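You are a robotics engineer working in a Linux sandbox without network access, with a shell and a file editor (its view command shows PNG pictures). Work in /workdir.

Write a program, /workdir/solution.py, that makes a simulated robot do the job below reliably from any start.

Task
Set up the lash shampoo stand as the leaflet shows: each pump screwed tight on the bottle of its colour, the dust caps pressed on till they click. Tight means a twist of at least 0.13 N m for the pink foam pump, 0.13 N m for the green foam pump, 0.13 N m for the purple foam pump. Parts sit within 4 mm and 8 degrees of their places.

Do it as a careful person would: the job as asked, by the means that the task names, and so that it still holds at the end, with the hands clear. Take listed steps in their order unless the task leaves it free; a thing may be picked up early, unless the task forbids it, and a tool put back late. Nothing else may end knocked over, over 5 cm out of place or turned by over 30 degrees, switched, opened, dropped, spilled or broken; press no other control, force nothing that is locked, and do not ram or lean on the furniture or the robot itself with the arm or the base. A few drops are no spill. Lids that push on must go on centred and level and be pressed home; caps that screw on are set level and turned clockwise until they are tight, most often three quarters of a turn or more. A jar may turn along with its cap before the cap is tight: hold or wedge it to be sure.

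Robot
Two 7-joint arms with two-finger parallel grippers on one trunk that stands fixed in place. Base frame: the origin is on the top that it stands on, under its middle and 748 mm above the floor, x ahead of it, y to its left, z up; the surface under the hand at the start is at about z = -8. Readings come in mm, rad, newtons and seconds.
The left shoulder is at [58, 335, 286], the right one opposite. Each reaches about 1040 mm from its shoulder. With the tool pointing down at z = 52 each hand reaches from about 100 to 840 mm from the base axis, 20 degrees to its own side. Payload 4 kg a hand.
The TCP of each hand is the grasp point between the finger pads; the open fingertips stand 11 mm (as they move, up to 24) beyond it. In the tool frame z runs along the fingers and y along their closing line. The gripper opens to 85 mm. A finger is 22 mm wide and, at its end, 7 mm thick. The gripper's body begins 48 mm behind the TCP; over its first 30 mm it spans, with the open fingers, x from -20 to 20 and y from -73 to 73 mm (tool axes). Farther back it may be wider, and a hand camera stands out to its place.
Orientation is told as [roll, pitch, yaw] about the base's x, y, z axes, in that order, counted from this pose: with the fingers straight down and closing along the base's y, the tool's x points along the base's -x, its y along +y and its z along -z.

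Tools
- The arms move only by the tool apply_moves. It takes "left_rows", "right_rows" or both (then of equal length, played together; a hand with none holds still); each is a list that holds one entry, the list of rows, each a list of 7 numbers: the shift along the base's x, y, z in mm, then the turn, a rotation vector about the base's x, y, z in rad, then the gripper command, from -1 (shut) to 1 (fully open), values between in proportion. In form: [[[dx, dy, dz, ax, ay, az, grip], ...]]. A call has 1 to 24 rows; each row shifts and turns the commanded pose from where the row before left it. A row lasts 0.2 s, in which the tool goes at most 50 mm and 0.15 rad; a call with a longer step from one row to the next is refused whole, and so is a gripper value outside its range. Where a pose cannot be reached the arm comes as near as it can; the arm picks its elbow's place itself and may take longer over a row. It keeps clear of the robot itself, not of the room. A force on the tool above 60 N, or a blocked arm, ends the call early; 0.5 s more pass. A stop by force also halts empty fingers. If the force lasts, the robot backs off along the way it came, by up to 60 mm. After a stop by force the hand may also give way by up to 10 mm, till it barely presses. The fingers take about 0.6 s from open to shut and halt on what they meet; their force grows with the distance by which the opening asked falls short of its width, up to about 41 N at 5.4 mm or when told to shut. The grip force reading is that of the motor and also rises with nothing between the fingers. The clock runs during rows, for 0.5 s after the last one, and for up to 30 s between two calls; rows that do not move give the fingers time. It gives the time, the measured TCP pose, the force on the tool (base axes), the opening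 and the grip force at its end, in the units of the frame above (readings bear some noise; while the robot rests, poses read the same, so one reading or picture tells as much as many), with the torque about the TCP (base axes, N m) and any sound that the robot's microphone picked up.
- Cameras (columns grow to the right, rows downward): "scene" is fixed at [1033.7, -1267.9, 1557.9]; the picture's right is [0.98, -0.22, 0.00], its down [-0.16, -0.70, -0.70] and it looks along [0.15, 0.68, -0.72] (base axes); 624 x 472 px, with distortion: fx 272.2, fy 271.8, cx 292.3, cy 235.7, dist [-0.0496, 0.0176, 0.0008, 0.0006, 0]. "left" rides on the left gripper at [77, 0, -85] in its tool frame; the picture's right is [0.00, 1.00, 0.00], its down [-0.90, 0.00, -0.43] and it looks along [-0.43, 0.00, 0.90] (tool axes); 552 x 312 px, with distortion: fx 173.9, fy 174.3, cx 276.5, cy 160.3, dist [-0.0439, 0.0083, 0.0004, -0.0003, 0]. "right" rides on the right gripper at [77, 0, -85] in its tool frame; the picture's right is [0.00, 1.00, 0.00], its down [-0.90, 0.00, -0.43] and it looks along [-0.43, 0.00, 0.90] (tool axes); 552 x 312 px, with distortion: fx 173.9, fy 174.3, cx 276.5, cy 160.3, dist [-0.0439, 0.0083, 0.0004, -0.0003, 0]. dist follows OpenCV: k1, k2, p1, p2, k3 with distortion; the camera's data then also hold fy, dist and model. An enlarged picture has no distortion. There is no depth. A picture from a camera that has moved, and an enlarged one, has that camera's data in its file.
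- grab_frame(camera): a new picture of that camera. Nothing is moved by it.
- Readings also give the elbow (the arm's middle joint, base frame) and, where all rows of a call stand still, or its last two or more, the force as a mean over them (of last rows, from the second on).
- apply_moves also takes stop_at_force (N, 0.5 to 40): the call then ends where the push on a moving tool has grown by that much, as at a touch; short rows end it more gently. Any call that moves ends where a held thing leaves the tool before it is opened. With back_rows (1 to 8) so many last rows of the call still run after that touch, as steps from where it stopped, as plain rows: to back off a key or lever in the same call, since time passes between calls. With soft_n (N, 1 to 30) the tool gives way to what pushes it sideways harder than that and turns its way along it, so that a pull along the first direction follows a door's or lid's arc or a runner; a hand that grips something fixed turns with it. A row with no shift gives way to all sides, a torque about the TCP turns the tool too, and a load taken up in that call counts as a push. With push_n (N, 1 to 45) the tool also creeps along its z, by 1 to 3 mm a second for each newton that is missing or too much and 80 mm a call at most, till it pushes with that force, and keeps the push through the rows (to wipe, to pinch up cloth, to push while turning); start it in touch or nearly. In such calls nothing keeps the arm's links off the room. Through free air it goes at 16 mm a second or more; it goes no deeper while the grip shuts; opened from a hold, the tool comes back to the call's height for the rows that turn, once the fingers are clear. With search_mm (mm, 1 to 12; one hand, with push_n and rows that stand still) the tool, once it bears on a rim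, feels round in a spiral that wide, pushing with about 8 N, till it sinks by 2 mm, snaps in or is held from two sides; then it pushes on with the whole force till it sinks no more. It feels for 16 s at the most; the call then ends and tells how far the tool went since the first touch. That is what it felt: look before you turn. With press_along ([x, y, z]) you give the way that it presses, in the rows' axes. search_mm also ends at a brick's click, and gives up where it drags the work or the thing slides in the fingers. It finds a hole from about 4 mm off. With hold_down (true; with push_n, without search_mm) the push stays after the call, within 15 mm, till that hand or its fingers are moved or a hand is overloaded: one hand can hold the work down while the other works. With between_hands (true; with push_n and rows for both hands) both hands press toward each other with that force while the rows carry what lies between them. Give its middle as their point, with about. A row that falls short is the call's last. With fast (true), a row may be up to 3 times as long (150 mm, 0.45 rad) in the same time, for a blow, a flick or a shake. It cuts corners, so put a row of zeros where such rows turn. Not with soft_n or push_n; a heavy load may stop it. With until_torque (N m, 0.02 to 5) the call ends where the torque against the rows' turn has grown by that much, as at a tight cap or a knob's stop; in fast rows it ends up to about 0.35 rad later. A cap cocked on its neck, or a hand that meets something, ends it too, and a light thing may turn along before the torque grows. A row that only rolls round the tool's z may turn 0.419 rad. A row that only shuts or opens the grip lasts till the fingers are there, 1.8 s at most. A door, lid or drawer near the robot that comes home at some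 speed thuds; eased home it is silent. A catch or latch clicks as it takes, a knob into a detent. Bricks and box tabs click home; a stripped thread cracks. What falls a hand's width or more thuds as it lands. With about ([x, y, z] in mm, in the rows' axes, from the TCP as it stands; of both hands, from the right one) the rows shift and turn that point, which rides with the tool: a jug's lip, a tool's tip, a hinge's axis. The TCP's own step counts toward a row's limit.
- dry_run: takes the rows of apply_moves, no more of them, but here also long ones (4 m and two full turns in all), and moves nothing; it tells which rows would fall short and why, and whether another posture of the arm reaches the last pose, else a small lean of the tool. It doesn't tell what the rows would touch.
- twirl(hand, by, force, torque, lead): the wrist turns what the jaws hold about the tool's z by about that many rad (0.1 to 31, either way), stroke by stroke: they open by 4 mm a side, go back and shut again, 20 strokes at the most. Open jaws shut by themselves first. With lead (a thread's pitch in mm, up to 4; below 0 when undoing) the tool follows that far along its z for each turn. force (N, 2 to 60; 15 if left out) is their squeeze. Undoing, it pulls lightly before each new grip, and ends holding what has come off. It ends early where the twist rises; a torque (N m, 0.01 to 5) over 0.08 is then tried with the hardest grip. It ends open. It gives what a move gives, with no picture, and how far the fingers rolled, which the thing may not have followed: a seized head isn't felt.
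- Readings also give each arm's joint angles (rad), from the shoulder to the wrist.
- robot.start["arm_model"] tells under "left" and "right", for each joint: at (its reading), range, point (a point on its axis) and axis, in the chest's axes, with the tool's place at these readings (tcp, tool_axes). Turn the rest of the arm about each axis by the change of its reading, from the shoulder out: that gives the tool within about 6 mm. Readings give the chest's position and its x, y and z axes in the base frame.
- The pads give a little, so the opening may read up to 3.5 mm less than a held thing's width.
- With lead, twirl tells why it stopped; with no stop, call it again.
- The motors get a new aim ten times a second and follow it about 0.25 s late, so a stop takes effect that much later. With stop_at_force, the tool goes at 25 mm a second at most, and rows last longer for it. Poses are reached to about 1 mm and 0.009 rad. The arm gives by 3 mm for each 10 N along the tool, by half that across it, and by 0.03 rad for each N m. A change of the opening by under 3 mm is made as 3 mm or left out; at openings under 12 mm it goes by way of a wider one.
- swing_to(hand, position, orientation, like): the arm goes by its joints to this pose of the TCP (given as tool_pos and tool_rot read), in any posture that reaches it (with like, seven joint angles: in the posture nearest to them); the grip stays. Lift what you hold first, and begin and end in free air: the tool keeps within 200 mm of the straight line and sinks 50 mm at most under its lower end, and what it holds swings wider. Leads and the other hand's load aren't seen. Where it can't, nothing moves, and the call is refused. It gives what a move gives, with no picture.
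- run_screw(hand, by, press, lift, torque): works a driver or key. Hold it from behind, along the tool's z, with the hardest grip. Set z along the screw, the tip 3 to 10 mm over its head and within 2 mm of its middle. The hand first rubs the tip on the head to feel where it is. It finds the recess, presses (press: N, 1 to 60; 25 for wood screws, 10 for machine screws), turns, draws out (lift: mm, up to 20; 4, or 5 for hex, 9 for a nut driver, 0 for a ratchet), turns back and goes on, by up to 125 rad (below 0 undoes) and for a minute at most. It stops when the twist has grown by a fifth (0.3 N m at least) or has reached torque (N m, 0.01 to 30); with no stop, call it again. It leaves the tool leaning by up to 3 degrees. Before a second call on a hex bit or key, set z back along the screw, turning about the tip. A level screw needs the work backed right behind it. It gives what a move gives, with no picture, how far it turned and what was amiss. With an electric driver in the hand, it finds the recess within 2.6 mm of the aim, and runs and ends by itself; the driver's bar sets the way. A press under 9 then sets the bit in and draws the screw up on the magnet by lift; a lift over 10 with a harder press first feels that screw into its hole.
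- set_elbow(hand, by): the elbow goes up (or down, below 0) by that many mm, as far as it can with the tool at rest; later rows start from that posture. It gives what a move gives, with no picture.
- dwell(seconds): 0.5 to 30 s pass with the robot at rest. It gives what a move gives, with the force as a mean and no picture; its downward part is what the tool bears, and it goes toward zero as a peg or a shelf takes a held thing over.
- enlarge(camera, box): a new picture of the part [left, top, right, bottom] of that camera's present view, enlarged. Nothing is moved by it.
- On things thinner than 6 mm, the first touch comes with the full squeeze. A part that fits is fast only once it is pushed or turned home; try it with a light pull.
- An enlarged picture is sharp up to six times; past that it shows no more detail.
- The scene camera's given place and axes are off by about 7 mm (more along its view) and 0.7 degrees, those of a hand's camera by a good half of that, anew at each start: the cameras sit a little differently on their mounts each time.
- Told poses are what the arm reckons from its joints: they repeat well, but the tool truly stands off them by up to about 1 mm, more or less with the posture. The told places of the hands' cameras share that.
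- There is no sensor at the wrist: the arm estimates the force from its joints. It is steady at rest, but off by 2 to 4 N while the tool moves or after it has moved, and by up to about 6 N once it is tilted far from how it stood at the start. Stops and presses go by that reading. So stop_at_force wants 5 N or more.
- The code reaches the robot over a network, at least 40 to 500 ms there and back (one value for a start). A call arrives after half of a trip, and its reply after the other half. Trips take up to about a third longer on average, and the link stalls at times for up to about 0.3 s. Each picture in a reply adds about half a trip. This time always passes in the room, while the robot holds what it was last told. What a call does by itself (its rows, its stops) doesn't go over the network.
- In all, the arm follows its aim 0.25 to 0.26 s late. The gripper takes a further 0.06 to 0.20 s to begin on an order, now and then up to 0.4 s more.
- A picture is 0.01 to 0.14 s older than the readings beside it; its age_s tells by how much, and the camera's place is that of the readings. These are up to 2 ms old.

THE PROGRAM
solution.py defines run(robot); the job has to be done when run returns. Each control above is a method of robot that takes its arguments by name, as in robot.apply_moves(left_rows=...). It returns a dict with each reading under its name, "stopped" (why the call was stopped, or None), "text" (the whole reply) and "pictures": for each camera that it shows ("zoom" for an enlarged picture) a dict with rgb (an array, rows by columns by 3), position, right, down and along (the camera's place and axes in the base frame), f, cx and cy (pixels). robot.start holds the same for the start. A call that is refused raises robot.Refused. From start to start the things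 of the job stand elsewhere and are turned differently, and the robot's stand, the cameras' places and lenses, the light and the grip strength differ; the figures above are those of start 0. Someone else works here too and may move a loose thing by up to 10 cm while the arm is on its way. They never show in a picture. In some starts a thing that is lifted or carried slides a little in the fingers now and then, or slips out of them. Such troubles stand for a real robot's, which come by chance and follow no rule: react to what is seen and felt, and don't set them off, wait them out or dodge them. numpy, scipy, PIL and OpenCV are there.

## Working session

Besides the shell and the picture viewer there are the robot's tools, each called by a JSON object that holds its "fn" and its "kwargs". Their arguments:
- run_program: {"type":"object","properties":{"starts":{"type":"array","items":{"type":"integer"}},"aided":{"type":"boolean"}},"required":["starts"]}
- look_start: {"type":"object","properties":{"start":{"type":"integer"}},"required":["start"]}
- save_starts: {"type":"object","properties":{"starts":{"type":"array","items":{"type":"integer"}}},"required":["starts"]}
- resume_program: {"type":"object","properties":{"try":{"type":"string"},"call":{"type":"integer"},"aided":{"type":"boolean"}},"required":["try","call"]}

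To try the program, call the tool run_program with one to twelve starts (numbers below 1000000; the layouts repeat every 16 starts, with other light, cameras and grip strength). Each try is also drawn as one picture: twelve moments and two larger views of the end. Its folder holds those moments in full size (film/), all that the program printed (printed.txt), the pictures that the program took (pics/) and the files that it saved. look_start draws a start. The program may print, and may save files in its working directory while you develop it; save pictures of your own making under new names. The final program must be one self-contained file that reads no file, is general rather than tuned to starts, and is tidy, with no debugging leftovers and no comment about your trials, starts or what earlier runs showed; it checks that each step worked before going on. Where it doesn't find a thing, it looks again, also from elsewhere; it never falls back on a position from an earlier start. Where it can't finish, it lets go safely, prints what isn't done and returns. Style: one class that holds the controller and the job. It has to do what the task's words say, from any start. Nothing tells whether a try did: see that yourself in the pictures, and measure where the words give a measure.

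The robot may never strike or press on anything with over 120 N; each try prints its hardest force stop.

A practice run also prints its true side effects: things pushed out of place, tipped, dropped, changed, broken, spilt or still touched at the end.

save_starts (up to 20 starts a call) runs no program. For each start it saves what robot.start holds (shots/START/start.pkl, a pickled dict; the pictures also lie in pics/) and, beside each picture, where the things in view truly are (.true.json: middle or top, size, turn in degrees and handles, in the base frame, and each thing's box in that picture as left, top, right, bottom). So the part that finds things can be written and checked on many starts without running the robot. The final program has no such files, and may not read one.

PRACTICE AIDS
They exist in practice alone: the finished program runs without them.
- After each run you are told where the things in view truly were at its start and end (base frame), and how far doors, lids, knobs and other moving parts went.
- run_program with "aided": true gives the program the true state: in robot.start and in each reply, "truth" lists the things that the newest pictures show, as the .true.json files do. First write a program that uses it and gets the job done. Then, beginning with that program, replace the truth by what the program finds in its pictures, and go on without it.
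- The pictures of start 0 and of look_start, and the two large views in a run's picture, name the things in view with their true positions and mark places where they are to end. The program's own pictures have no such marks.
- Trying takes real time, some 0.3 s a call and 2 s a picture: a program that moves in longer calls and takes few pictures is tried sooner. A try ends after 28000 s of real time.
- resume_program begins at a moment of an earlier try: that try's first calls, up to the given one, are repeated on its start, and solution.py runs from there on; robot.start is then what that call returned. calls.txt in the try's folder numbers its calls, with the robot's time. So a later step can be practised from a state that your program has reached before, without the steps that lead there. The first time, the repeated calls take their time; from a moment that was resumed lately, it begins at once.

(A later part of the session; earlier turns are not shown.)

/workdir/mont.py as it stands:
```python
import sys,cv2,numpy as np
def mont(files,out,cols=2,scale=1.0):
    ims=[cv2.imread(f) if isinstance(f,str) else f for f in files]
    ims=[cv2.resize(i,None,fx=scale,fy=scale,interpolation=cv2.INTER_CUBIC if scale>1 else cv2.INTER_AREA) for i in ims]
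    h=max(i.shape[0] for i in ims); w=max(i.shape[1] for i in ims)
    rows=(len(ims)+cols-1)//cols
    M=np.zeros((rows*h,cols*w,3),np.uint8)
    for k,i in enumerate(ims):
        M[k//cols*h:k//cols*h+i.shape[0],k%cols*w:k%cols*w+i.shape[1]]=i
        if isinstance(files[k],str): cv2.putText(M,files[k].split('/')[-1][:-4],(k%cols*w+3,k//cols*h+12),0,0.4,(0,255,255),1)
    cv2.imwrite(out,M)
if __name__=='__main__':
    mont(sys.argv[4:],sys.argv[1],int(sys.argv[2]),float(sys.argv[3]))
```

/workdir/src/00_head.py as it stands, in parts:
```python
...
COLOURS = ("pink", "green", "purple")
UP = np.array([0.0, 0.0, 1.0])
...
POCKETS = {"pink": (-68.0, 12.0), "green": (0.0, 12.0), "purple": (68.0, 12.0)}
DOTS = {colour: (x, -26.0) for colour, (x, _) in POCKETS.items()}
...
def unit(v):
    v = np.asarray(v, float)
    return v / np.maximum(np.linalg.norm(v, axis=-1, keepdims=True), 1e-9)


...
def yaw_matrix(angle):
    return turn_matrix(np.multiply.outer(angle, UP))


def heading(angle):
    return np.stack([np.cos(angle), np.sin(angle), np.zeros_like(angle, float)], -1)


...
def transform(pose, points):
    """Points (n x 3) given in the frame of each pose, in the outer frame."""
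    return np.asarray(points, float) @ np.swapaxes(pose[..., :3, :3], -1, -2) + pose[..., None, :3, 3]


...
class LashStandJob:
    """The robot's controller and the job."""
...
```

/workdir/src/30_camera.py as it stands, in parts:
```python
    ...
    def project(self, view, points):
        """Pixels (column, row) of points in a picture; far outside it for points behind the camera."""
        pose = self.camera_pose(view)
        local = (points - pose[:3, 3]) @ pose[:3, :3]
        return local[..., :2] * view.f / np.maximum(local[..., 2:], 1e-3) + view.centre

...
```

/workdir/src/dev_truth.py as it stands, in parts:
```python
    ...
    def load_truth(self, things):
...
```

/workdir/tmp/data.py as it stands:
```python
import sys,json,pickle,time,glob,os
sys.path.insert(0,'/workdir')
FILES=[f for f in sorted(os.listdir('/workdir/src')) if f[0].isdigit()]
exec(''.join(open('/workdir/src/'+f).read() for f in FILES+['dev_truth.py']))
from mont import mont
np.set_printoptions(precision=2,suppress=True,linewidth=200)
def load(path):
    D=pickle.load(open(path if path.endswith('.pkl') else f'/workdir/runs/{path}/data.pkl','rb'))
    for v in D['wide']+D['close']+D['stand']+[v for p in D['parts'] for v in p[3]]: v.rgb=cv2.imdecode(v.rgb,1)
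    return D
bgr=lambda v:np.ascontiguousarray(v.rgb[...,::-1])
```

View /workdir/tmp/m2.png

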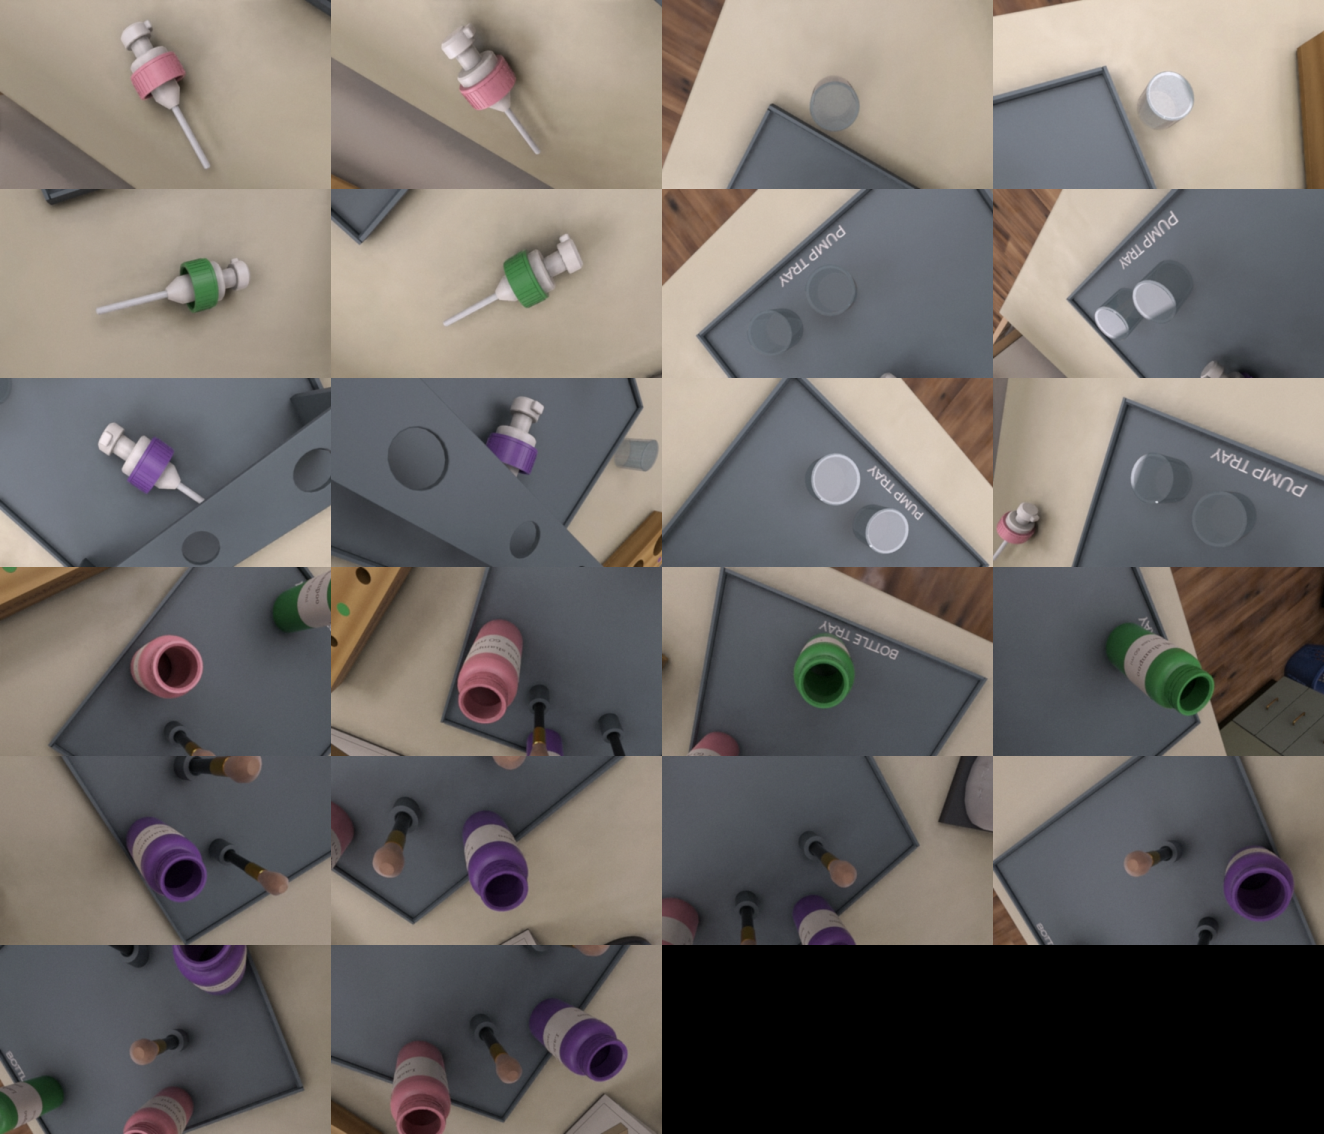

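View /workdir/tmp/m.png

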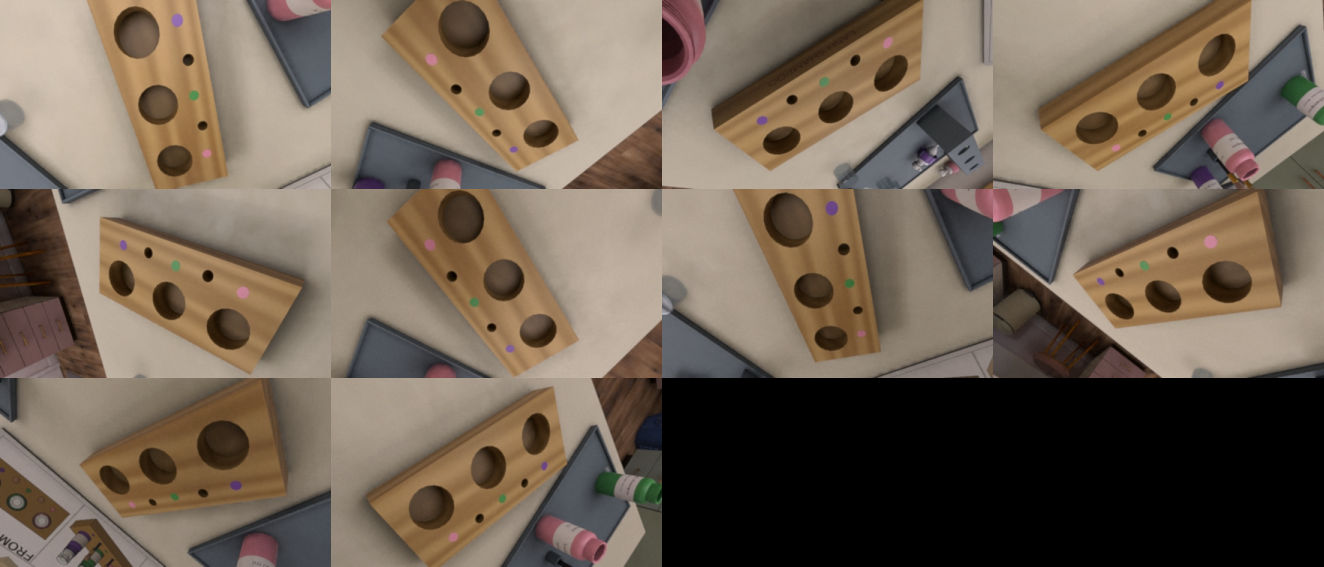

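{"fn": "run_program", "kwargs": {"starts": [17,18,19,20,21,22,23,24,25,26,27,28], "aided": true}}

```text
start 17: the program ran to its end; ended at 206 s after 187 calls; force stops 0; side effects: none; picture: runs/027_start17/film.png
truly, at the start (base frame, mm): foamer stand middle [489.0, -35.0, 11.0], turned 59.0 degrees; pink foamer bottle middle [155.0, -199.0, 48.0], turned 99.0 degrees; green foamer bottle middle [265.0, -316.0, 48.0], turned 75.0 degrees; purple foamer bottle middle [377.0, -270.0, 48.0], turned 168.0 degrees; cleansing brush middle [221.0, -186.0, 50.0], turned 41.0 degrees; cleansing brush middle [282.0, -134.0, 50.0], turned 41.0 degrees; pink foam pump middle [767.0, 318.0, 20.0], turned 115.0 degrees; clear dust cap middle [674.0, 139.0, 18.0], turned -29.0 degrees; green foam pump middle [646.0, 258.0, 19.0], turned -47.0 degrees; clear dust cap middle [720.0, 98.0, 18.0], turned 145.0 degrees; purple foam pump middle [602.0, 109.0, 19.0], turned -55.0 degrees; clear dust cap middle [816.0, 165.0, 18.0], turned -150.0 degrees; lash shampoo stand leaflet middle [233.0, 162.0, 128.0], turned 41.0 degrees; pump tray middle [695.0, 199.0, 36.0], turned 43.0 degrees; bottle tray middle [291.0, -206.0, 10.0], turned 41.0 degrees
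truly, at the end (base frame, mm): foamer stand middle [489.0, -35.0, 11.0], turned 59.0 degrees; pink foamer bottle middle [155.0, -199.0, 48.0], turned 99.0 degrees; green foamer bottle middle [265.0, -316.0, 48.0], turned 75.0 degrees; purple foamer bottle middle [377.0, -270.0, 48.0], turned 168.0 degrees; cleansing brush middle [221.0, -186.0, 50.0], turned 41.0 degrees; cleansing brush middle [282.0, -134.0, 50.0], turned 41.0 degrees; pink foam pump middle [767.0, 318.0, 20.0], turned 115.0 degrees; clear dust cap middle [674.0, 139.0, 18.0], turned -29.0 degrees; green foam pump middle [646.0, 258.0, 19.0], turned -47.0 degrees; clear dust cap middle [720.0, 98.0, 18.0], turned 145.0 degrees; purple foam pump middle [602.0, 109.0, 19.0], turned -55.0 degrees; clear dust cap middle [816.0, 165.0, 18.0], turned -150.0 degrees; pink staff t-shirt middle [403.0, 641.0, 44.0], its own corners (two of the hem, then the upper outer ends) [[474.0, 578.0, 3.0], [382.0, 636.0, 1.0], [552.0, 672.0, 12.0], [408.0, 550.0, 1.0]], the middle of its top edge [351.0, 743.0, 5.0], 12% lying open; linen tub middle [414.0, 662.0, 37.0], turned 43.0 degrees
truly, parts that move: blonde brow powder case lid turns from 0 (shut) to 105 (open) degrees: -0 at the start, -0 to -0 on the way, -0 at the end; rose blush compact lid turns from 0 (shut) to 105 (open) degrees: -0 at the start, -0 to -0 on the way, -0 at the end; nude eye palette lid turns from 0 (shut) to 105 (open) degrees: 105 at the start, 105 to 105 on the way, 105 at the end
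True
left 8 True 31.7
right 6 True 55.0
left stand 5 89.2
right stand 5 175.3

start 18: the program ran to its end; ended at 182 s after 186 calls; force stops 0; side effects: none; picture: runs/027_start18/film.png
truly, at the start (base frame, mm): foamer stand middle [495.0, -71.0, 10.0], turned -39.0 degrees; pink foamer bottle middle [345.0, -245.0, 47.0], turned -162.0 degrees; green foamer bottle middle [206.0, -334.0, 47.0], turned 145.0 degrees; purple foamer bottle middle [428.0, -294.0, 47.0], turned 52.0 degrees; cleansing brush middle [226.0, -291.0, 49.0], turned 45.0 degrees; cleansing brush middle [283.0, -234.0, 49.0], turned 45.0 degrees; pink foam pump middle [705.0, 289.0, 19.0], turned 79.0 degrees; clear dust cap middle [702.0, -31.0, 17.0], turned -81.0 degrees; green foam pump middle [605.0, 181.0, 18.0], turned -22.0 degrees; clear dust cap middle [754.0, 49.0, 17.0], turned 45.0 degrees; purple foam pump middle [619.0, 32.0, 18.0], turned 29.0 degrees; clear dust cap middle [833.0, 55.0, 17.0], turned 142.0 degrees; lash shampoo stand leaflet middle [298.0, 104.0, 126.0], turned 45.0 degrees; bottle tray middle [297.0, -305.0, 9.0], turned 45.0 degrees; pump tray middle [712.0, 92.0, 35.0], turned 45.0 degrees
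truly, at the end (base frame, mm): foamer stand middle [495.0, -71.0, 10.0], turned -39.0 degrees; pink foamer bottle middle [345.0, -245.0, 47.0], turned -162.0 degrees; green foamer bottle middle [206.0, -334.0, 47.0], turned 145.0 degrees; purple foamer bottle middle [428.0, -294.0, 47.0], turned 52.0 degrees; cleansing brush middle [226.0, -291.0, 49.0], turned 45.0 degrees; cleansing brush middle [283.0, -234.0, 49.0], turned 45.0 degrees; pink foam pump middle [705.0, 289.0, 19.0], turned 79.0 degrees; clear dust cap middle [702.0, -31.0, 17.0], turned -81.0 degrees; green foam pump middle [605.0, 181.0, 18.0], turned -22.0 degrees; clear dust cap middle [754.0, 49.0, 17.0], turned 45.0 degrees; purple foam pump middle [619.0, 32.0, 18.0], turned 29.0 degrees; clear dust cap middle [833.0, 55.0, 17.0], turned 142.0 degrees; pink staff t-shirt middle [422.0, 557.0, 42.0], its own corners (two of the hem, then the upper outer ends) [[492.0, 495.0, 2.0], [401.0, 552.0, 0.0], [571.0, 588.0, 10.0], [426.0, 466.0, 0.0]], the middle of its top edge [369.0, 659.0, 3.0], 12% lying open; linen tub middle [433.0, 579.0, 36.0], turned 43.0 degrees; bottle tray middle [297.0, -305.0, 9.0], turned 45.0 degrees
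truly, parts that move: blonde brow powder case lid turns from 0 (shut) to 105 (open) degrees: -0 at the start, -0 to -0 on the way, -0 at the end; rose blush compact lid turns from 0 (shut) to 105 (open) degrees: 17.2 at the start, 17.2 to 17.2 on the way, 17.2 at the end
True
left 8 True 27.1
right 6 True 48.0
left stand 5 82.8
right stand 5 153.2

start 19: the program ran to its end; ended at 218 s after 185 calls; force stops 0; side effects: none; picture: runs/027_start19/film.png
truly, at the start (base frame, mm): foamer stand middle [446.0, 0.0, 7.0], turned -107.0 degrees; pink foamer bottle middle [197.0, -209.0, 45.0], turned 83.0 degrees; green foamer bottle middle [367.0, -289.0, 45.0], turned 144.0 degrees; purple foamer bottle middle [330.0, -402.0, 45.0], turned -145.0 degrees; cleansing brush middle [236.0, -250.0, 46.0], turned 45.0 degrees; cleansing brush middle [292.0, -193.0, 46.0], turned 45.0 degrees; pink foam pump middle [736.0, 315.0, 10.0], turned 79.0 degrees; clear dust cap middle [683.0, 63.0, 14.0], turned -33.0 degrees; green foam pump middle [642.0, 166.0, 16.0], turned -111.0 degrees; clear dust cap middle [743.0, 162.0, 14.0], turned -13.0 degrees; purple foam pump middle [510.0, 211.0, 16.0], turned 7.0 degrees; clear dust cap middle [756.0, 220.0, 14.0], turned 52.0 degrees; lash shampoo stand leaflet middle [281.0, 132.0, 124.0], turned 52.0 degrees; bottle tray middle [306.0, -264.0, 6.0], turned 45.0 degrees; pump tray middle [664.0, 200.0, 32.0], turned 52.0 degrees
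truly, at the end (base frame, mm): foamer stand middle [446.0, 0.0, 7.0], turned -107.0 degrees; pink foamer bottle middle [197.0, -209.0, 45.0], turned 83.0 degrees; green foamer bottle middle [367.0, -289.0, 45.0], turned 144.0 degrees; purple foamer bottle middle [330.0, -402.0, 45.0], turned -145.0 degrees; cleansing brush middle [236.0, -250.0, 46.0], turned 45.0 degrees; cleansing brush middle [292.0, -193.0, 46.0], turned 45.0 degrees; pink foam pump middle [736.0, 315.0, 10.0], turned 79.0 degrees; clear dust cap middle [683.0, 63.0, 14.0], turned -33.0 degrees; green foam pump middle [642.0, 166.0, 16.0], turned -111.0 degrees; clear dust cap middle [743.0, 162.0, 14.0], turned -13.0 degrees; purple foam pump middle [510.0, 211.0, 16.0], turned 7.0 degrees; clear dust cap middle [756.0, 220.0, 14.0], turned 52.0 degrees; pink staff t-shirt middle [337.0, 592.0, 40.0], its own corners (two of the hem, then the upper outer ends) [[415.0, 539.0, 0.0], [316.0, 584.0, -2.0], [480.0, 641.0, 8.0], [353.0, 502.0, -3.0]], the middle of its top edge [271.0, 687.0, 1.0], 12% lying open; linen tub middle [344.0, 615.0, 34.0], turned 51.0 degrees; bottle tray middle [306.0, -264.0, 6.0], turned 45.0 degrees
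truly, parts that move: rose blush compact lid turns from 0 (shut) to 105 (open) degrees: -0 at the start, -0 to -0 on the way, -0 at the end; blonde brow powder case lid turns from 0 (shut) to 105 (open) degrees: -0 at the start, -0 to -0 on the way, -0 at the end; nude eye palette lid turns from 0 (shut) to 105 (open) degrees: 100.9 at the start, 100.9 to 100.9 on the way, 100.9 at the end
True
left 8 True 39.5
right 6 True 68.2
left stand 5 104.0
right stand 5 181.7

start 20: the program ran to its end; ended at 266 s after 186 calls; force stops 0; side effects: none; picture: runs/027_start20/film.png
truly, at the start (base frame, mm): foamer stand middle [514.0, 90.0, 14.0], turned -112.0 degrees; pink foamer bottle middle [531.0, -129.0, 51.0], turned 40.0 degrees; green foamer bottle middle [473.0, -237.0, 51.0], turned 85.0 degrees; purple foamer bottle middle [530.0, -298.0, 51.0], turned -151.0 degrees; cleansing brush middle [433.0, -226.0, 53.0], turned 82.0 degrees; cleansing brush middle [445.0, -147.0, 53.0], turned 82.0 degrees; pink foam pump middle [536.0, 363.0, 22.0], turned 102.0 degrees; clear dust cap middle [649.0, 330.0, 21.0], turned 59.0 degrees; green foam pump middle [555.0, 440.0, 22.0], turned 120.0 degrees; clear dust cap middle [661.0, 403.0, 21.0], turned -93.0 degrees; purple foam pump middle [440.0, 323.0, 31.0], turned 72.0 degrees; clear dust cap middle [664.0, 475.0, 21.0], turned -88.0 degrees; lash shampoo stand leaflet middle [252.0, 198.0, 130.0], turned 84.0 degrees; pump tray middle [557.0, 420.0, 39.0], turned 84.0 degrees; bottle tray middle [499.0, -195.0, 13.0], turned 82.0 degrees
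truly, at the end (base frame, mm): foamer stand middle [514.0, 90.0, 14.0], turned -112.0 degrees; pink foamer bottle middle [531.0, -129.0, 51.0], turned 40.0 degrees; green foamer bottle middle [473.0, -237.0, 51.0], turned 85.0 degrees; purple foamer bottle middle [530.0, -298.0, 51.0], turned -151.0 degrees; cleansing brush middle [433.0, -226.0, 53.0], turned 82.0 degrees; cleansing brush middle [445.0, -147.0, 53.0], turned 82.0 degrees; pink foam pump middle [536.0, 363.0, 22.0], turned 102.0 degrees; clear dust cap middle [649.0, 330.0, 21.0], turned 59.0 degrees; green foam pump middle [555.0, 440.0, 22.0], turned 120.0 degrees; clear dust cap middle [661.0, 403.0, 21.0], turned -93.0 degrees; purple foam pump middle [440.0, 323.0, 31.0], turned 72.0 degrees; clear dust cap middle [664.0, 475.0, 21.0], turned -88.0 degrees; pump tray middle [557.0, 420.0, 39.0], turned 84.0 degrees; pink staff t-shirt middle [47.0, 564.0, 46.0], its own corners (two of the hem, then the upper outer ends) [[141.0, 563.0, 6.0], [35.0, 546.0, 4.0], [140.0, 684.0, 14.0], [110.0, 498.0, 4.0]], the middle of its top edge [-60.0, 607.0, 7.0], 12% lying open; blonde brow powder case lid middle [412.0, 872.0, 130.0], turned to -0.0 degrees (shut 0.0, open 105.0); lash shampoo stand leaflet middle [252.0, 198.0, 130.0], turned 84.0 degrees
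truly, parts that move: rose blush compact lid turns from 0 (shut) to 105 (open) degrees: -0 at the start, -0 to -0 on the way, -0 at the end; blonde brow powder case lid turns from 0 (shut) to 105 (open) degrees: -0 at the start, -0 to -0 on the way, -0 at the end; nude eye palette lid turns from 0 (shut) to 105 (open) degrees: 95.3 at the start, 95.3 to 95.3 on the way, 95.3 at the end
True
left 8 True 50.3
right 6 True 87.7
left stand 5 126.1
right stand 5 222.2

start 21: the program ran to its end; ended at 188 s after 185 calls; force stops 0; side effects: none; picture: runs/027_start21/film.png
truly, at the start (base frame, mm): foamer stand middle [592.0, 127.0, 14.0], turned -92.0 degrees; pink foamer bottle middle [561.0, -91.0, 51.0], turned 90.0 degrees; green foamer bottle middle [638.0, -258.0, 51.0], turned -104.0 degrees; purple foamer bottle middle [553.0, -270.0, 51.0], turned -80.0 degrees; cleansing brush middle [489.0, -204.0, 53.0], turned 83.0 degrees; cleansing brush middle [499.0, -124.0, 53.0], turned 83.0 degrees; pink foam pump middle [601.0, 374.0, 22.0], turned 85.0 degrees; clear dust cap middle [652.0, 335.0, 21.0], turned 75.0 degrees; green foam pump middle [621.0, 444.0, 22.0], turned 135.0 degrees; clear dust cap middle [707.0, 344.0, 21.0], turned -110.0 degrees; purple foam pump middle [487.0, 473.0, 22.0], turned 18.0 degrees; clear dust cap middle [742.0, 457.0, 21.0], turned 113.0 degrees; pump tray middle [612.0, 420.0, 39.0], turned 75.0 degrees; lash shampoo stand leaflet middle [289.0, 92.0, 131.0], turned 88.0 degrees; bottle tray middle [553.0, -171.0, 13.0], turned 83.0 degrees; rose blush compact lid middle [592.0, 842.0, 133.0], turned to -0.0 degrees (shut 0.0, open 105.0)
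truly, at the end (base frame, mm): foamer stand middle [592.0, 127.0, 14.0], turned -92.0 degrees; pink foamer bottle middle [561.0, -91.0, 51.0], turned 90.0 degrees; green foamer bottle middle [638.0, -258.0, 51.0], turned -104.0 degrees; purple foamer bottle middle [553.0, -270.0, 51.0], turned -80.0 degrees; cleansing brush middle [489.0, -204.0, 53.0], turned 83.0 degrees; cleansing brush middle [499.0, -124.0, 53.0], turned 83.0 degrees; pink foam pump middle [601.0, 374.0, 22.0], turned 85.0 degrees; clear dust cap middle [652.0, 335.0, 21.0], turned 75.0 degrees; green foam pump middle [621.0, 444.0, 22.0], turned 135.0 degrees; clear dust cap middle [707.0, 344.0, 21.0], turned -110.0 degrees; purple foam pump middle [487.0, 473.0, 22.0], turned 18.0 degrees; clear dust cap middle [742.0, 457.0, 21.0], turned 113.0 degrees; pink staff t-shirt middle [88.0, 550.0, 47.0], its own corners (two of the hem, then the upper outer ends) [[182.0, 548.0, 6.0], [76.0, 532.0, 4.0], [181.0, 670.0, 15.0], [151.0, 483.0, 4.0]], the middle of its top edge [-19.0, 593.0, 8.0], 12% lying open; linen tub middle [82.0, 573.0, 40.0], turned 84.0 degrees; blonde brow powder case lid middle [454.0, 857.0, 130.0], turned to -0.0 degrees (shut 0.0, open 105.0); blonde brow powder case middle [453.0, 857.0, 123.0], turned 84.0 degrees
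truly, parts that move: rose blush compact lid turns from 0 (shut) to 105 (open) degrees: -0 at the start, -0 to -0 on the way, -0 at the end; blonde brow powder case lid turns from 0 (shut) to 105 (open) degrees: -0 at the start, -0 to -0 on the way, -0 at the end; nude eye palette lid turns from 0 (shut) to 105 (open) degrees: 99.1 at the start, 99.1 to 99.1 on the way, 99.1 at the end
True
left 8 True 41.7
right 6 True 63.3
left stand 5 94.6
right stand 5 160.2

start 22: the program ran to its end; ended at 185 s after 187 calls; force stops 0; side effects: none; picture: runs/027_start22/film.png
truly, at the start (base frame, mm): foamer stand middle [440.0, -3.0, 7.0], turned -43.0 degrees; pink foamer bottle middle [306.0, -283.0, 45.0], turned 37.0 degrees; green foamer bottle middle [424.0, -213.0, 45.0], turned 131.0 degrees; purple foamer bottle middle [175.0, -166.0, 45.0], turned -45.0 degrees; cleansing brush middle [299.0, -100.0, 46.0], turned 41.0 degrees; pink foam pump middle [450.0, 99.0, 17.0], turned 7.0 degrees; clear dust cap middle [668.0, 92.0, 14.0], turned 42.0 degrees; green foam pump middle [526.0, 208.0, 21.0], turned -113.0 degrees; clear dust cap middle [722.0, 167.0, 14.0], turned 8.0 degrees; purple foam pump middle [746.0, -12.0, 10.0], turned -22.0 degrees; clear dust cap middle [793.0, 141.0, 14.0], turned -92.0 degrees; bottle tray middle [309.0, -172.0, 6.0], turned 41.0 degrees; lash shampoo stand leaflet middle [292.0, 183.0, 124.0], turned 42.0 degrees; pump tray middle [681.0, 185.0, 32.0], turned 42.0 degrees
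truly, at the end (base frame, mm): foamer stand middle [440.0, -3.0, 7.0], turned -43.0 degrees; pink foamer bottle middle [306.0, -283.0, 45.0], turned 37.0 degrees; green foamer bottle middle [424.0, -213.0, 45.0], turned 131.0 degrees; purple foamer bottle middle [175.0, -166.0, 45.0], turned -45.0 degrees; cleansing brush middle [239.0, -153.0, 46.0], turned 41.0 degrees; cleansing brush middle [299.0, -100.0, 46.0], turned 41.0 degrees; pink foam pump middle [450.0, 99.0, 17.0], turned 7.0 degrees; clear dust cap middle [668.0, 92.0, 14.0], turned 42.0 degrees; green foam pump middle [526.0, 208.0, 21.0], turned -113.0 degrees; clear dust cap middle [722.0, 167.0, 14.0], turned 8.0 degrees; purple foam pump middle [746.0, -12.0, 10.0], turned -22.0 degrees; clear dust cap middle [793.0, 141.0, 14.0], turned -92.0 degrees; pink staff t-shirt middle [378.0, 621.0, 40.0], its own corners (two of the hem, then the upper outer ends) [[449.0, 558.0, 0.0], [357.0, 615.0, -2.0], [527.0, 652.0, 8.0], [383.0, 529.0, -3.0]], the middle of its top edge [325.0, 723.0, 1.0], 12% lying open; linen tub middle [389.0, 642.0, 34.0], turned 44.0 degrees; lash shampoo stand leaflet middle [292.0, 183.0, 124.0], turned 42.0 degrees
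truly, parts that move: blonde brow powder case lid turns from 0 (shut) to 105 (open) degrees: -0 at the start, -0 to -0 on the way, -0 at the end; rose blush compact lid turns from 0 (shut) to 105 (open) degrees: -0 at the start, -0 to -0 on the way, -0 at the end; nude eye palette lid turns from 0 (shut) to 105 (open) degrees: 101.2 at the start, 101.2 to 101.2 on the way, 101.2 at the end
True
left 8 True 29.2
right 6 True 49.8
left stand 5 86.0
right stand 5 156.0

start 23: the program ran to its end; ended at 230 s after 191 calls; force stops 0; side effects: none; picture: runs/027_start23/film.png
truly, at the start (base frame, mm): foamer stand middle [606.0, 344.0, 12.0], turned -165.0 degrees; pink foamer bottle middle [627.0, 55.0, 50.0], turned 38.0 degrees; green foamer bottle middle [606.0, -58.0, 50.0], turned -9.0 degrees; purple foamer bottle middle [525.0, 112.0, 50.0], turned -58.0 degrees; cleansing brush middle [574.0, 5.0, 51.0], turned 87.0 degrees; cleansing brush middle [578.0, 84.0, 51.0], turned 87.0 degrees; pink foam pump middle [427.0, 684.0, 28.0], turned 30.0 degrees; clear dust cap middle [591.0, 564.0, 19.0], turned 57.0 degrees; green foam pump middle [535.0, 627.0, 21.0], turned 13.0 degrees; clear dust cap middle [647.0, 639.0, 19.0], turned 75.0 degrees; purple foam pump middle [543.0, 403.0, 22.0], turned 136.0 degrees; clear dust cap middle [585.0, 645.0, 19.0], turned 4.0 degrees; pump tray middle [561.0, 624.0, 37.0], turned 98.0 degrees; lash shampoo stand leaflet middle [292.0, 184.0, 129.0], turned 100.0 degrees
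truly, at the end (base frame, mm): foamer stand middle [606.0, 344.0, 12.0], turned -165.0 degrees; pink foamer bottle middle [627.0, 55.0, 50.0], turned 38.0 degrees; green foamer bottle middle [606.0, -58.0, 50.0], turned -9.0 degrees; purple foamer bottle middle [525.0, 112.0, 50.0], turned -58.0 degrees; cleansing brush middle [574.0, 5.0, 51.0], turned 87.0 degrees; cleansing brush middle [578.0, 84.0, 51.0], turned 87.0 degrees; pink foam pump middle [427.0, 684.0, 28.0], turned 30.0 degrees; clear dust cap middle [591.0, 564.0, 19.0], turned 57.0 degrees; green foam pump middle [535.0, 627.0, 21.0], turned 13.0 degrees; clear dust cap middle [647.0, 639.0, 19.0], turned 75.0 degrees; purple foam pump middle [543.0, 403.0, 22.0], turned 136.0 degrees; clear dust cap middle [585.0, 645.0, 19.0], turned 4.0 degrees; pump tray middle [561.0, 624.0, 37.0], turned 98.0 degrees; lash shampoo stand leaflet middle [292.0, 184.0, 129.0], turned 100.0 degrees
truly, parts that move: rose blush compact lid turns from 0 (shut) to 105 (open) degrees: -0 at the start, -0 to -0 on the way, -0 at the end; blonde brow powder case lid turns from 0 (shut) to 105 (open) degrees: -0 at the start, -0 to -0 on the way, -0 at the end; nude eye palette lid turns from 0 (shut) to 105 (open) degrees: 99.1 at the start, 99.1 to 99.1 on the way, 99.1 at the end
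True
left 8 True 50.4
right 6 True 73.5
left stand 5 109.6
right stand 5 197.6

start 24: the program ran to its end; ended at 247 s after 203 calls; force stops 0; side effects: none; picture: runs/027_start24/film.png
truly, at the start (base frame, mm): foamer stand middle [434.0, 20.0, 8.0], turned 105.0 degrees; pink foamer bottle middle [305.0, -201.0, 45.0], turned 36.0 degrees; green foamer bottle middle [142.0, -154.0, 45.0], turned 24.0 degrees; purple foamer bottle middle [289.0, -328.0, 45.0], turned 51.0 degrees; cleansing brush middle [173.0, -201.0, 47.0], turned 51.0 degrees; cleansing brush middle [222.0, -138.0, 47.0], turned 51.0 degrees; pink foam pump middle [614.0, 288.0, 16.0], turned -44.0 degrees; clear dust cap middle [624.0, 125.0, 15.0], turned 61.0 degrees; green foam pump middle [671.0, 250.0, 16.0], turned -3.0 degrees; clear dust cap middle [622.0, 24.0, 9.0], turned 139.0 degrees; purple foam pump middle [782.0, 145.0, 23.0], turned 177.0 degrees; clear dust cap middle [736.0, 171.0, 15.0], turned -17.0 degrees; lash shampoo stand leaflet middle [261.0, 206.0, 124.0], turned 44.0 degrees; pump tray middle [663.0, 226.0, 33.0], turned 50.0 degrees; bottle tray middle [245.0, -207.0, 7.0], turned 51.0 degrees
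truly, at the end (base frame, mm): foamer stand middle [434.0, 20.0, 8.0], turned 105.0 degrees; pink foamer bottle middle [305.0, -201.0, 45.0], turned 36.0 degrees; green foamer bottle middle [142.0, -154.0, 45.0], turned 24.0 degrees; purple foamer bottle middle [289.0, -328.0, 45.0], turned 51.0 degrees; cleansing brush middle [173.0, -201.0, 47.0], turned 51.0 degrees; cleansing brush middle [222.0, -138.0, 47.0], turned 51.0 degrees; pink foam pump middle [614.0, 288.0, 16.0], turned -44.0 degrees; clear dust cap middle [624.0, 125.0, 15.0], turned 61.0 degrees; green foam pump middle [671.0, 250.0, 16.0], turned -3.0 degrees; clear dust cap middle [622.0, 24.0, 9.0], turned 139.0 degrees; purple foam pump middle [782.0, 145.0, 23.0], turned 177.0 degrees; clear dust cap middle [736.0, 171.0, 15.0], turned -17.0 degrees; pink staff t-shirt middle [324.0, 651.0, 40.0], its own corners (two of the hem, then the upper outer ends) [[398.0, 592.0, 0.0], [303.0, 645.0, -2.0], [472.0, 689.0, 8.0], [333.0, 560.0, -2.0]], the middle of its top edge [267.0, 751.0, 1.0], 12% lying open; linen tub middle [334.0, 673.0, 34.0], turned 46.0 degrees; lash shampoo stand leaflet middle [261.0, 206.0, 124.0], turned 44.0 degrees
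truly, parts that move: blonde brow powder case lid turns from 0 (shut) to 105 (open) degrees: -0 at the start, -0 to -0 on the way, -0 at the end; rose blush compact lid turns from 0 (shut) to 105 (open) degrees: 13.5 at the start, 13.5 to 13.5 on the way, 13.5 at the end; nude eye palette lid turns from 0 (shut) to 105 (open) degrees: 95.5 at the start, 95.5 to 95.5 on the way, 95.5 at the end
True
left 8 True 38.1
right 6 True 64.2
left stand 5 100.8
right stand 5 208.2

start 25: the program ran to its end; ended at 220 s after 185 calls; force stops 0; side effects: none; picture: runs/027_start25/film.png
truly, at the start (base frame, mm): foamer stand middle [492.0, 14.0, 10.0], turned 141.0 degrees; pink foamer bottle middle [318.0, -132.0, 47.0], turned 17.0 degrees; green foamer bottle middle [212.0, -183.0, 47.0], turned -58.0 degrees; purple foamer bottle middle [435.0, -265.0, 47.0], turned 25.0 degrees; cleansing brush middle [238.0, -242.0, 49.0], turned 56.0 degrees; cleansing brush middle [284.0, -176.0, 49.0], turned 56.0 degrees; pink foam pump middle [719.0, 327.0, 18.0], turned 164.0 degrees; green foam pump middle [652.0, 214.0, 18.0], turned -46.0 degrees; clear dust cap middle [765.0, 184.0, 17.0], turned -136.0 degrees; purple foam pump middle [529.0, 232.0, 18.0], turned 17.0 degrees; clear dust cap middle [765.0, 255.0, 17.0], turned 55.0 degrees; lash shampoo stand leaflet middle [244.0, 154.0, 126.0], turned 54.0 degrees; pump tray middle [678.0, 253.0, 35.0], turned 52.0 degrees; bottle tray middle [310.0, -243.0, 9.0], turned 56.0 degrees; pink staff t-shirt middle [317.0, 636.0, 42.0], its own corners (two of the hem, then the upper outer ends) [[395.0, 584.0, 2.0], [297.0, 628.0, 0.0], [460.0, 687.0, 10.0], [334.0, 546.0, 0.0]], the middle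 of its top edge [250.0, 730.0, 3.0], 12% lying open; linen tub middle [324.0, 659.0, 36.0], turned 52.0 degrees
truly, at the end (base frame, mm): foamer stand middle [492.0, 14.0, 10.0], turned 141.0 degrees; pink foamer bottle middle [318.0, -132.0, 47.0], turned 17.0 degrees; green foamer bottle middle [212.0, -183.0, 47.0], turned -58.0 degrees; purple foamer bottle middle [435.0, -265.0, 47.0], turned 25.0 degrees; cleansing brush middle [238.0, -242.0, 49.0], turned 56.0 degrees; cleansing brush middle [284.0, -176.0, 49.0], turned 56.0 degrees; pink foam pump middle [719.0, 327.0, 18.0], turned 164.0 degrees; green foam pump middle [652.0, 214.0, 18.0], turned -46.0 degrees; clear dust cap middle [765.0, 184.0, 17.0], turned -136.0 degrees; purple foam pump middle [529.0, 232.0, 18.0], turned 17.0 degrees; clear dust cap middle [765.0, 255.0, 17.0], turned 55.0 degrees; pink staff t-shirt middle [317.0, 636.0, 42.0], its own corners (two of the hem, then the upper outer ends) [[395.0, 584.0, 2.0], [297.0, 628.0, 0.0], [460.0, 687.0, 10.0], [334.0, 546.0, 0.0]], the middle of its top edge [250.0, 730.0, 3.0], 12% lying open; linen tub middle [324.0, 659.0, 36.0], turned 52.0 degrees
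truly, parts that move: blonde brow powder case lid turns from 0 (shut) to 105 (open) degrees: -0 at the start, -0 to -0 on the way, -0 at the end; rose blush compact lid turns from 0 (shut) to 105 (open) degrees: -0 at the start, -0 to -0 on the way, -0 at the end; nude eye palette lid turns from 0 (shut) to 105 (open) degrees: 105 at the start, 105 to 105 on the way, 105 at the end
True
left 8 True 39.5
right 6 True 68.8
left stand 5 104.9
right stand 5 182.8

start 26: the program ran to its end; ended at 255 s after 188 calls; force stops 0; side effects: none; picture: runs/027_start26/film.png
truly, at the start (base frame, mm): foamer stand middle [502.0, -58.0, 15.0], turned 26.0 degrees; pink foamer bottle middle [322.0, -404.0, 52.0], turned -12.0 degrees; green foamer bottle middle [342.0, -182.0, 52.0], turned 20.0 degrees; purple foamer bottle middle [419.0, -324.0, 52.0], turned 59.0 degrees; cleansing brush middle [310.0, -229.0, 54.0], turned 46.0 degrees; pink foam pump middle [704.0, 346.0, 25.0], turned 168.0 degrees; clear dust cap middle [807.0, 126.0, 22.0], turned -67.0 degrees; green foam pump middle [687.0, 135.0, 23.0], turned 102.0 degrees; clear dust cap middle [713.0, -31.0, 16.0], turned -124.0 degrees; purple foam pump middle [778.0, 228.0, 22.0], turned 162.0 degrees; clear dust cap middle [774.0, 57.0, 22.0], turned 6.0 degrees; lash shampoo stand leaflet middle [291.0, 135.0, 131.0], turned 45.0 degrees; bottle tray middle [326.0, -299.0, 14.0], turned 46.0 degrees; pump tray middle [714.0, 165.0, 40.0], turned 48.0 degrees; pink staff t-shirt middle [397.0, 582.0, 47.0], its own corners (two of the hem, then the upper outer ends) [[472.0, 524.0, 7.0], [377.0, 575.0, 5.0], [544.0, 622.0, 15.0], [408.0, 491.0, 5.0]], the middle of its top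 edge [338.0, 680.0, 8.0], 12% lying open
truly, at the end (base frame, mm): foamer stand middle [502.0, -58.0, 15.0], turned 26.0 degrees; pink foamer bottle middle [322.0, -404.0, 52.0], turned -12.0 degrees; green foamer bottle middle [342.0, -182.0, 52.0], turned 20.0 degrees; purple foamer bottle middle [419.0, -324.0, 52.0], turned 59.0 degrees; cleansing brush middle [255.0, -287.0, 54.0], turned 46.0 degrees; cleansing brush middle [310.0, -229.0, 54.0], turned 46.0 degrees; pink foam pump middle [704.0, 346.0, 25.0], turned 168.0 degrees; clear dust cap middle [807.0, 126.0, 22.0], turned -67.0 degrees; green foam pump middle [687.0, 135.0, 23.0], turned 102.0 degrees; purple foam pump middle [778.0, 228.0, 22.0], turned 162.0 degrees; clear dust cap middle [774.0, 57.0, 22.0], turned 6.0 degrees; pink staff t-shirt middle [397.0, 582.0, 47.0], its own corners (two of the hem, then the upper outer ends) [[472.0, 524.0, 7.0], [377.0, 575.0, 5.0], [544.0, 622.0, 15.0], [408.0, 491.0, 5.0]], the middle of its top edge [338.0, 680.0, 8.0], 12% lying open; linen tub middle [407.0, 604.0, 41.0], turned 47.0 degrees; bottle tray middle [326.0, -299.0, 14.0], turned 46.0 degrees
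truly, parts that move: rose blush compact lid turns from 0 (shut) to 105 (open) degrees: 6.6 at the start, 6.6 to 6.6 on the way, 6.6 at the end; blonde brow powder case lid turns from 0 (shut) to 105 (open) degrees: -0 at the start, -0 to -0 on the way, -0 at the end; nude eye palette lid turns from 0 (shut) to 105 (open) degrees: 100.2 at the start, 100.2 to 100.2 on the way, 100.2 at the end
True
left 8 True 46.2
right 6 True 79.5
left stand 5 119.2
right stand 5 211.4

start 27: the program ran to its end; ended at 210 s after 185 calls; force stops 0; side effects: none; picture: runs/027_start27/film.png
truly, at the start (base frame, mm): foamer stand middle [490.0, -33.0, 9.0], turned -139.0 degrees; pink foamer bottle middle [309.0, -136.0, 46.0], turned 89.0 degrees; green foamer bottle middle [499.0, -262.0, 46.0], turned -132.0 degrees; purple foamer bottle middle [313.0, -342.0, 46.0], turned -25.0 degrees; cleansing brush middle [282.0, -263.0, 48.0], turned 55.0 degrees; cleansing brush middle [328.0, -198.0, 48.0], turned 55.0 degrees; pink foam pump middle [695.0, 371.0, 17.0], turned -48.0 degrees; clear dust cap middle [696.0, 89.0, 16.0], turned -65.0 degrees; green foam pump middle [609.0, 108.0, 11.0], turned -86.0 degrees; clear dust cap middle [780.0, 146.0, 16.0], turned -85.0 degrees; purple foam pump middle [690.0, 194.0, 17.0], turned 27.0 degrees; clear dust cap middle [760.0, 239.0, 16.0], turned 65.0 degrees; lash shampoo stand leaflet middle [300.0, 149.0, 125.0], turned 57.0 degrees; bottle tray middle [354.0, -265.0, 8.0], turned 55.0 degrees; pump tray middle [700.0, 204.0, 34.0], turned 51.0 degrees
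truly, at the end (base frame, mm): foamer stand middle [490.0, -33.0, 9.0], turned -139.0 degrees; pink foamer bottle middle [309.0, -136.0, 46.0], turned 89.0 degrees; green foamer bottle middle [499.0, -262.0, 46.0], turned -132.0 degrees; purple foamer bottle middle [313.0, -342.0, 46.0], turned -25.0 degrees; cleansing brush middle [282.0, -263.0, 48.0], turned 55.0 degrees; cleansing brush middle [328.0, -198.0, 48.0], turned 55.0 degrees; pink foam pump middle [695.0, 371.0, 17.0], turned -48.0 degrees; clear dust cap middle [696.0, 89.0, 16.0], turned -65.0 degrees; green foam pump middle [609.0, 108.0, 11.0], turned -86.0 degrees; clear dust cap middle [780.0, 146.0, 16.0], turned -85.0 degrees; purple foam pump middle [690.0, 194.0, 17.0], turned 27.0 degrees; clear dust cap middle [760.0, 239.0, 16.0], turned 65.0 degrees; pink staff t-shirt middle [351.0, 603.0, 41.0], its own corners (two of the hem, then the upper outer ends) [[430.0, 551.0, 1.0], [331.0, 595.0, -1.0], [495.0, 653.0, 10.0], [368.0, 513.0, -1.0]], the middle of its top edge [286.0, 698.0, 3.0], 12% lying open; linen tub middle [359.0, 626.0, 35.0], turned 51.0 degrees; bottle tray middle [354.0, -265.0, 8.0], turned 55.0 degrees
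truly, parts that move: blonde brow powder case lid turns from 0 (shut) to 105 (open) degrees: 13.6 at the start, 13.6 to 13.6 on the way, 13.6 at the end; rose blush compact lid turns from 0 (shut) to 105 (open) degrees: -0 at the start, -0 to -0 on the way, -0 at the end; nude eye palette lid turns from 0 (shut) to 105 (open) degrees: 93.7 at the start, 93.7 to 93.7 on the way, 93.7 at the end
True
left 8 True 37.0
right 6 True 64.0
left stand 5 99.6
right stand 5 176.8

start 28: the program ran to its end; ended at 215 s after 187 calls; force stops 0; side effects: none; picture: runs/027_start28/film.png
truly, at the start (base frame, mm): foamer stand middle [518.0, -36.0, 11.0], turned 103.0 degrees; pink foamer bottle middle [349.0, -198.0, 48.0], turned 159.0 degrees; green foamer bottle middle [291.0, -375.0, 48.0], turned 66.0 degrees; purple foamer bottle middle [366.0, -333.0, 48.0], turned 25.0 degrees; cleansing brush middle [219.0, -244.0, 50.0], turned 45.0 degrees; cleansing brush middle [275.0, -187.0, 50.0], turned 45.0 degrees; pink foam pump middle [687.0, 276.0, 19.0], turned -133.0 degrees; clear dust cap middle [699.0, 71.0, 18.0], turned -175.0 degrees; green foam pump middle [968.0, 279.0, 13.0], turned 4.0 degrees; clear dust cap middle [717.0, 4.0, 18.0], turned 127.0 degrees; purple foam pump middle [742.0, 319.0, 13.0], turned 170.0 degrees; clear dust cap middle [823.0, 149.0, 18.0], turned 4.0 degrees; lash shampoo stand leaflet middle [299.0, 147.0, 127.0], turned 40.0 degrees; bottle tray middle [290.0, -258.0, 10.0], turned 45.0 degrees; pump tray middle [745.0, 137.0, 36.0], turned 38.0 degrees
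truly, at the end (base frame, mm): foamer stand middle [518.0, -36.0, 11.0], turned 103.0 degrees; pink foamer bottle middle [349.0, -198.0, 48.0], turned 159.0 degrees; green foamer bottle middle [291.0, -375.0, 48.0], turned 66.0 degrees; purple foamer bottle middle [366.0, -333.0, 48.0], turned 25.0 degrees; cleansing brush middle [219.0, -244.0, 50.0], turned 45.0 degrees; cleansing brush middle [275.0, -187.0, 50.0], turned 45.0 degrees; pink foam pump middle [687.0, 276.0, 19.0], turned -133.0 degrees; clear dust cap middle [699.0, 71.0, 18.0], turned -175.0 degrees; green foam pump middle [968.0, 279.0, 13.0], turned 4.0 degrees; clear dust cap middle [717.0, 4.0, 18.0], turned 127.0 degrees; clear dust cap middle [823.0, 149.0, 18.0], turned 4.0 degrees; pink staff t-shirt middle [483.0, 599.0, 43.0], its own corners (two of the hem, then the upper outer ends) [[548.0, 532.0, 3.0], [461.0, 596.0, 1.0], [634.0, 618.0, 12.0], [480.0, 508.0, 1.0]], the middle of its top edge [438.0, 705.0, 5.0], 12% lying open; linen tub middle [495.0, 620.0, 37.0], turned 39.0 degrees; bottle tray middle [290.0, -258.0, 10.0], turned 45.0 degrees
truly, parts that move: blonde brow powder case lid turns from 0 (shut) to 105 (open) degrees: -0 at the start, -0 to -0 on the way, -0 at the end; rose blush compact lid turns from 0 (shut) to 105 (open) degrees: 17.7 at the start, 17.7 to 17.7 on the way, 17.7 at the end; nude eye palette lid turns from 0 (shut) to 105 (open) degrees: 94.3 at the start, 94.3 to 94.3 on the way, 94.3 at the end
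True
left 8 True 35.5
right 6 True 63.0
left stand 5 100.3
right stand 5 184.6
```

```bash
cd /workdir && cat > tmp/chroma.py <<'EOF'
exec(open('/workdir/tmp/data.py').read())
import matplotlib; matplotlib.use('Agg')
EOF
python3 -c "import matplotlib" 2>&1; cat > tmp/chroma.py <<'EOF'
exec(open('/workdir/tmp/data.py').read())
R={}
def add(k,j,v,P):
    u=j.project(v,np.array(P,float).reshape(-1,3)); ok=(u[:,0]>2)&(u[:,0]<549)&(u[:,1]>2)&(u[:,1]<312)
    if ok.sum()<len(u)*0.7: return
    im=cv2.GaussianBlur(v.rgb,(0,0),1).astype(float); c=np.log(im[np.rint(u[ok,1]).astype(int),np.rint(u[ok,0]).astype(int)]+8)
    R.setdefault(k,[]).append(np.median(np.c_[c.mean(1),c[:,0]-c[:,1],c[:,2]-c[:,1]],0))
for d in sorted(glob.glob('runs/02[67]*/data.pkl')):
    D=load(d); j=LashStandJob(Record(start=D['start'])); j.load_truth(D['truth'])
    for kind,col,c,V in D['parts']:
        for v in V:
            eye=v.told[:3,3]; w=unit((eye-c)*[1,1,0]); 
            if kind=='bottle': add(col,j,v,[c+UP*26+w*20,c+UP*30+w*19,c+UP*24+w*20]); add('label',j,v,[c+UP*z+20*yaw_matrix(a)@w for z in(0,15) for a in(-.5,0,.5)])
            if kind=='brush': add('bristle',j,v,[c+UP*42]); add('tray',j,v,[c-UP*49+30*heading(a) for a in np.arange(6.)])
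    for v in D['stand']:
        for col in COLOURS: add('dot'+col,j,v,transform(j.stand,[(*DOTS[col],0)]))
        add('wood',j,v,transform(j.stand,[(x,y,0) for x in(-95,-34,34,95) for y in (0,30)]))
        add('table',j,v,transform(j.stand,[(x,y,-32) for x in(-50,0,50) for y in (-75,75)]))
        add('pocket',j,v,transform(j.stand,[(*POCKETS[c],0) for c in COLOURS]))
for k,v in R.items():
    v=np.array(v); print(f'{k:10}',len(v),'L',np.percentile(v[:,0],[3,50,97]),'a',np.percentile(v[:,1],[3,50,97]),'b',np.percentile(v[:,2],[3,50,97]))
EOF
python3 tmp/chroma.py
```

```text
Traceback (most recent call last):
  File "<string>", line 1, in <module>
    import matplotlib
ModuleNotFoundError: No module named 'matplotlib'
pink       26 L [4.44 4.86 5.18] a [0.05 0.42 0.54] b [-0.13  0.04  0.27]
label      78 L [4.37 4.85 5.17] a [-0.19  0.09  0.33] b [-0.25 -0.04  0.18]
green      26 L [3.88 4.46 5.03] a [-0.56 -0.49  0.08] b [-0.77 -0.52 -0.04]
purple     26 L [4.15 4.45 5.03] a [-0.    0.32  0.42] b [-0.11  0.43  0.72]
bristle    52 L [4.27 4.61 4.9 ] a [-0.09  0.27  0.33] b [-0.29 -0.14  0.02]
tray       52 L [4.22 4.49 4.68] a [-0.17 -0.04 -0.01] b [-0.1   0.02  0.12]
dotpink    130 L [4.67 5.03 5.3 ] a [0.18 0.35 0.46] b [-0.43  0.03  0.2 ]
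dotgreen   130 L [4.44 4.7  4.99] a [-0.58 -0.29  0.24] b [-0.69 -0.51 -0.3 ]
dotpurple  130 L [4.53 4.77 5.03] a [0.16 0.28 0.41] b [-0.37  0.31  0.66]
wood       130 L [4.61 4.85 5.09] a [0.11 0.23 0.3 ] b [-0.53 -0.36 -0.25]
table      130 L [4.7  4.95 5.13] a [-0.03  0.09  0.28] b [-0.44 -0.11  0.01]
pocket     130 L [3.34 4.12 4.5 ] a [0.13 0.26 0.43] b [-0.63 -0.38 -0.18]
```

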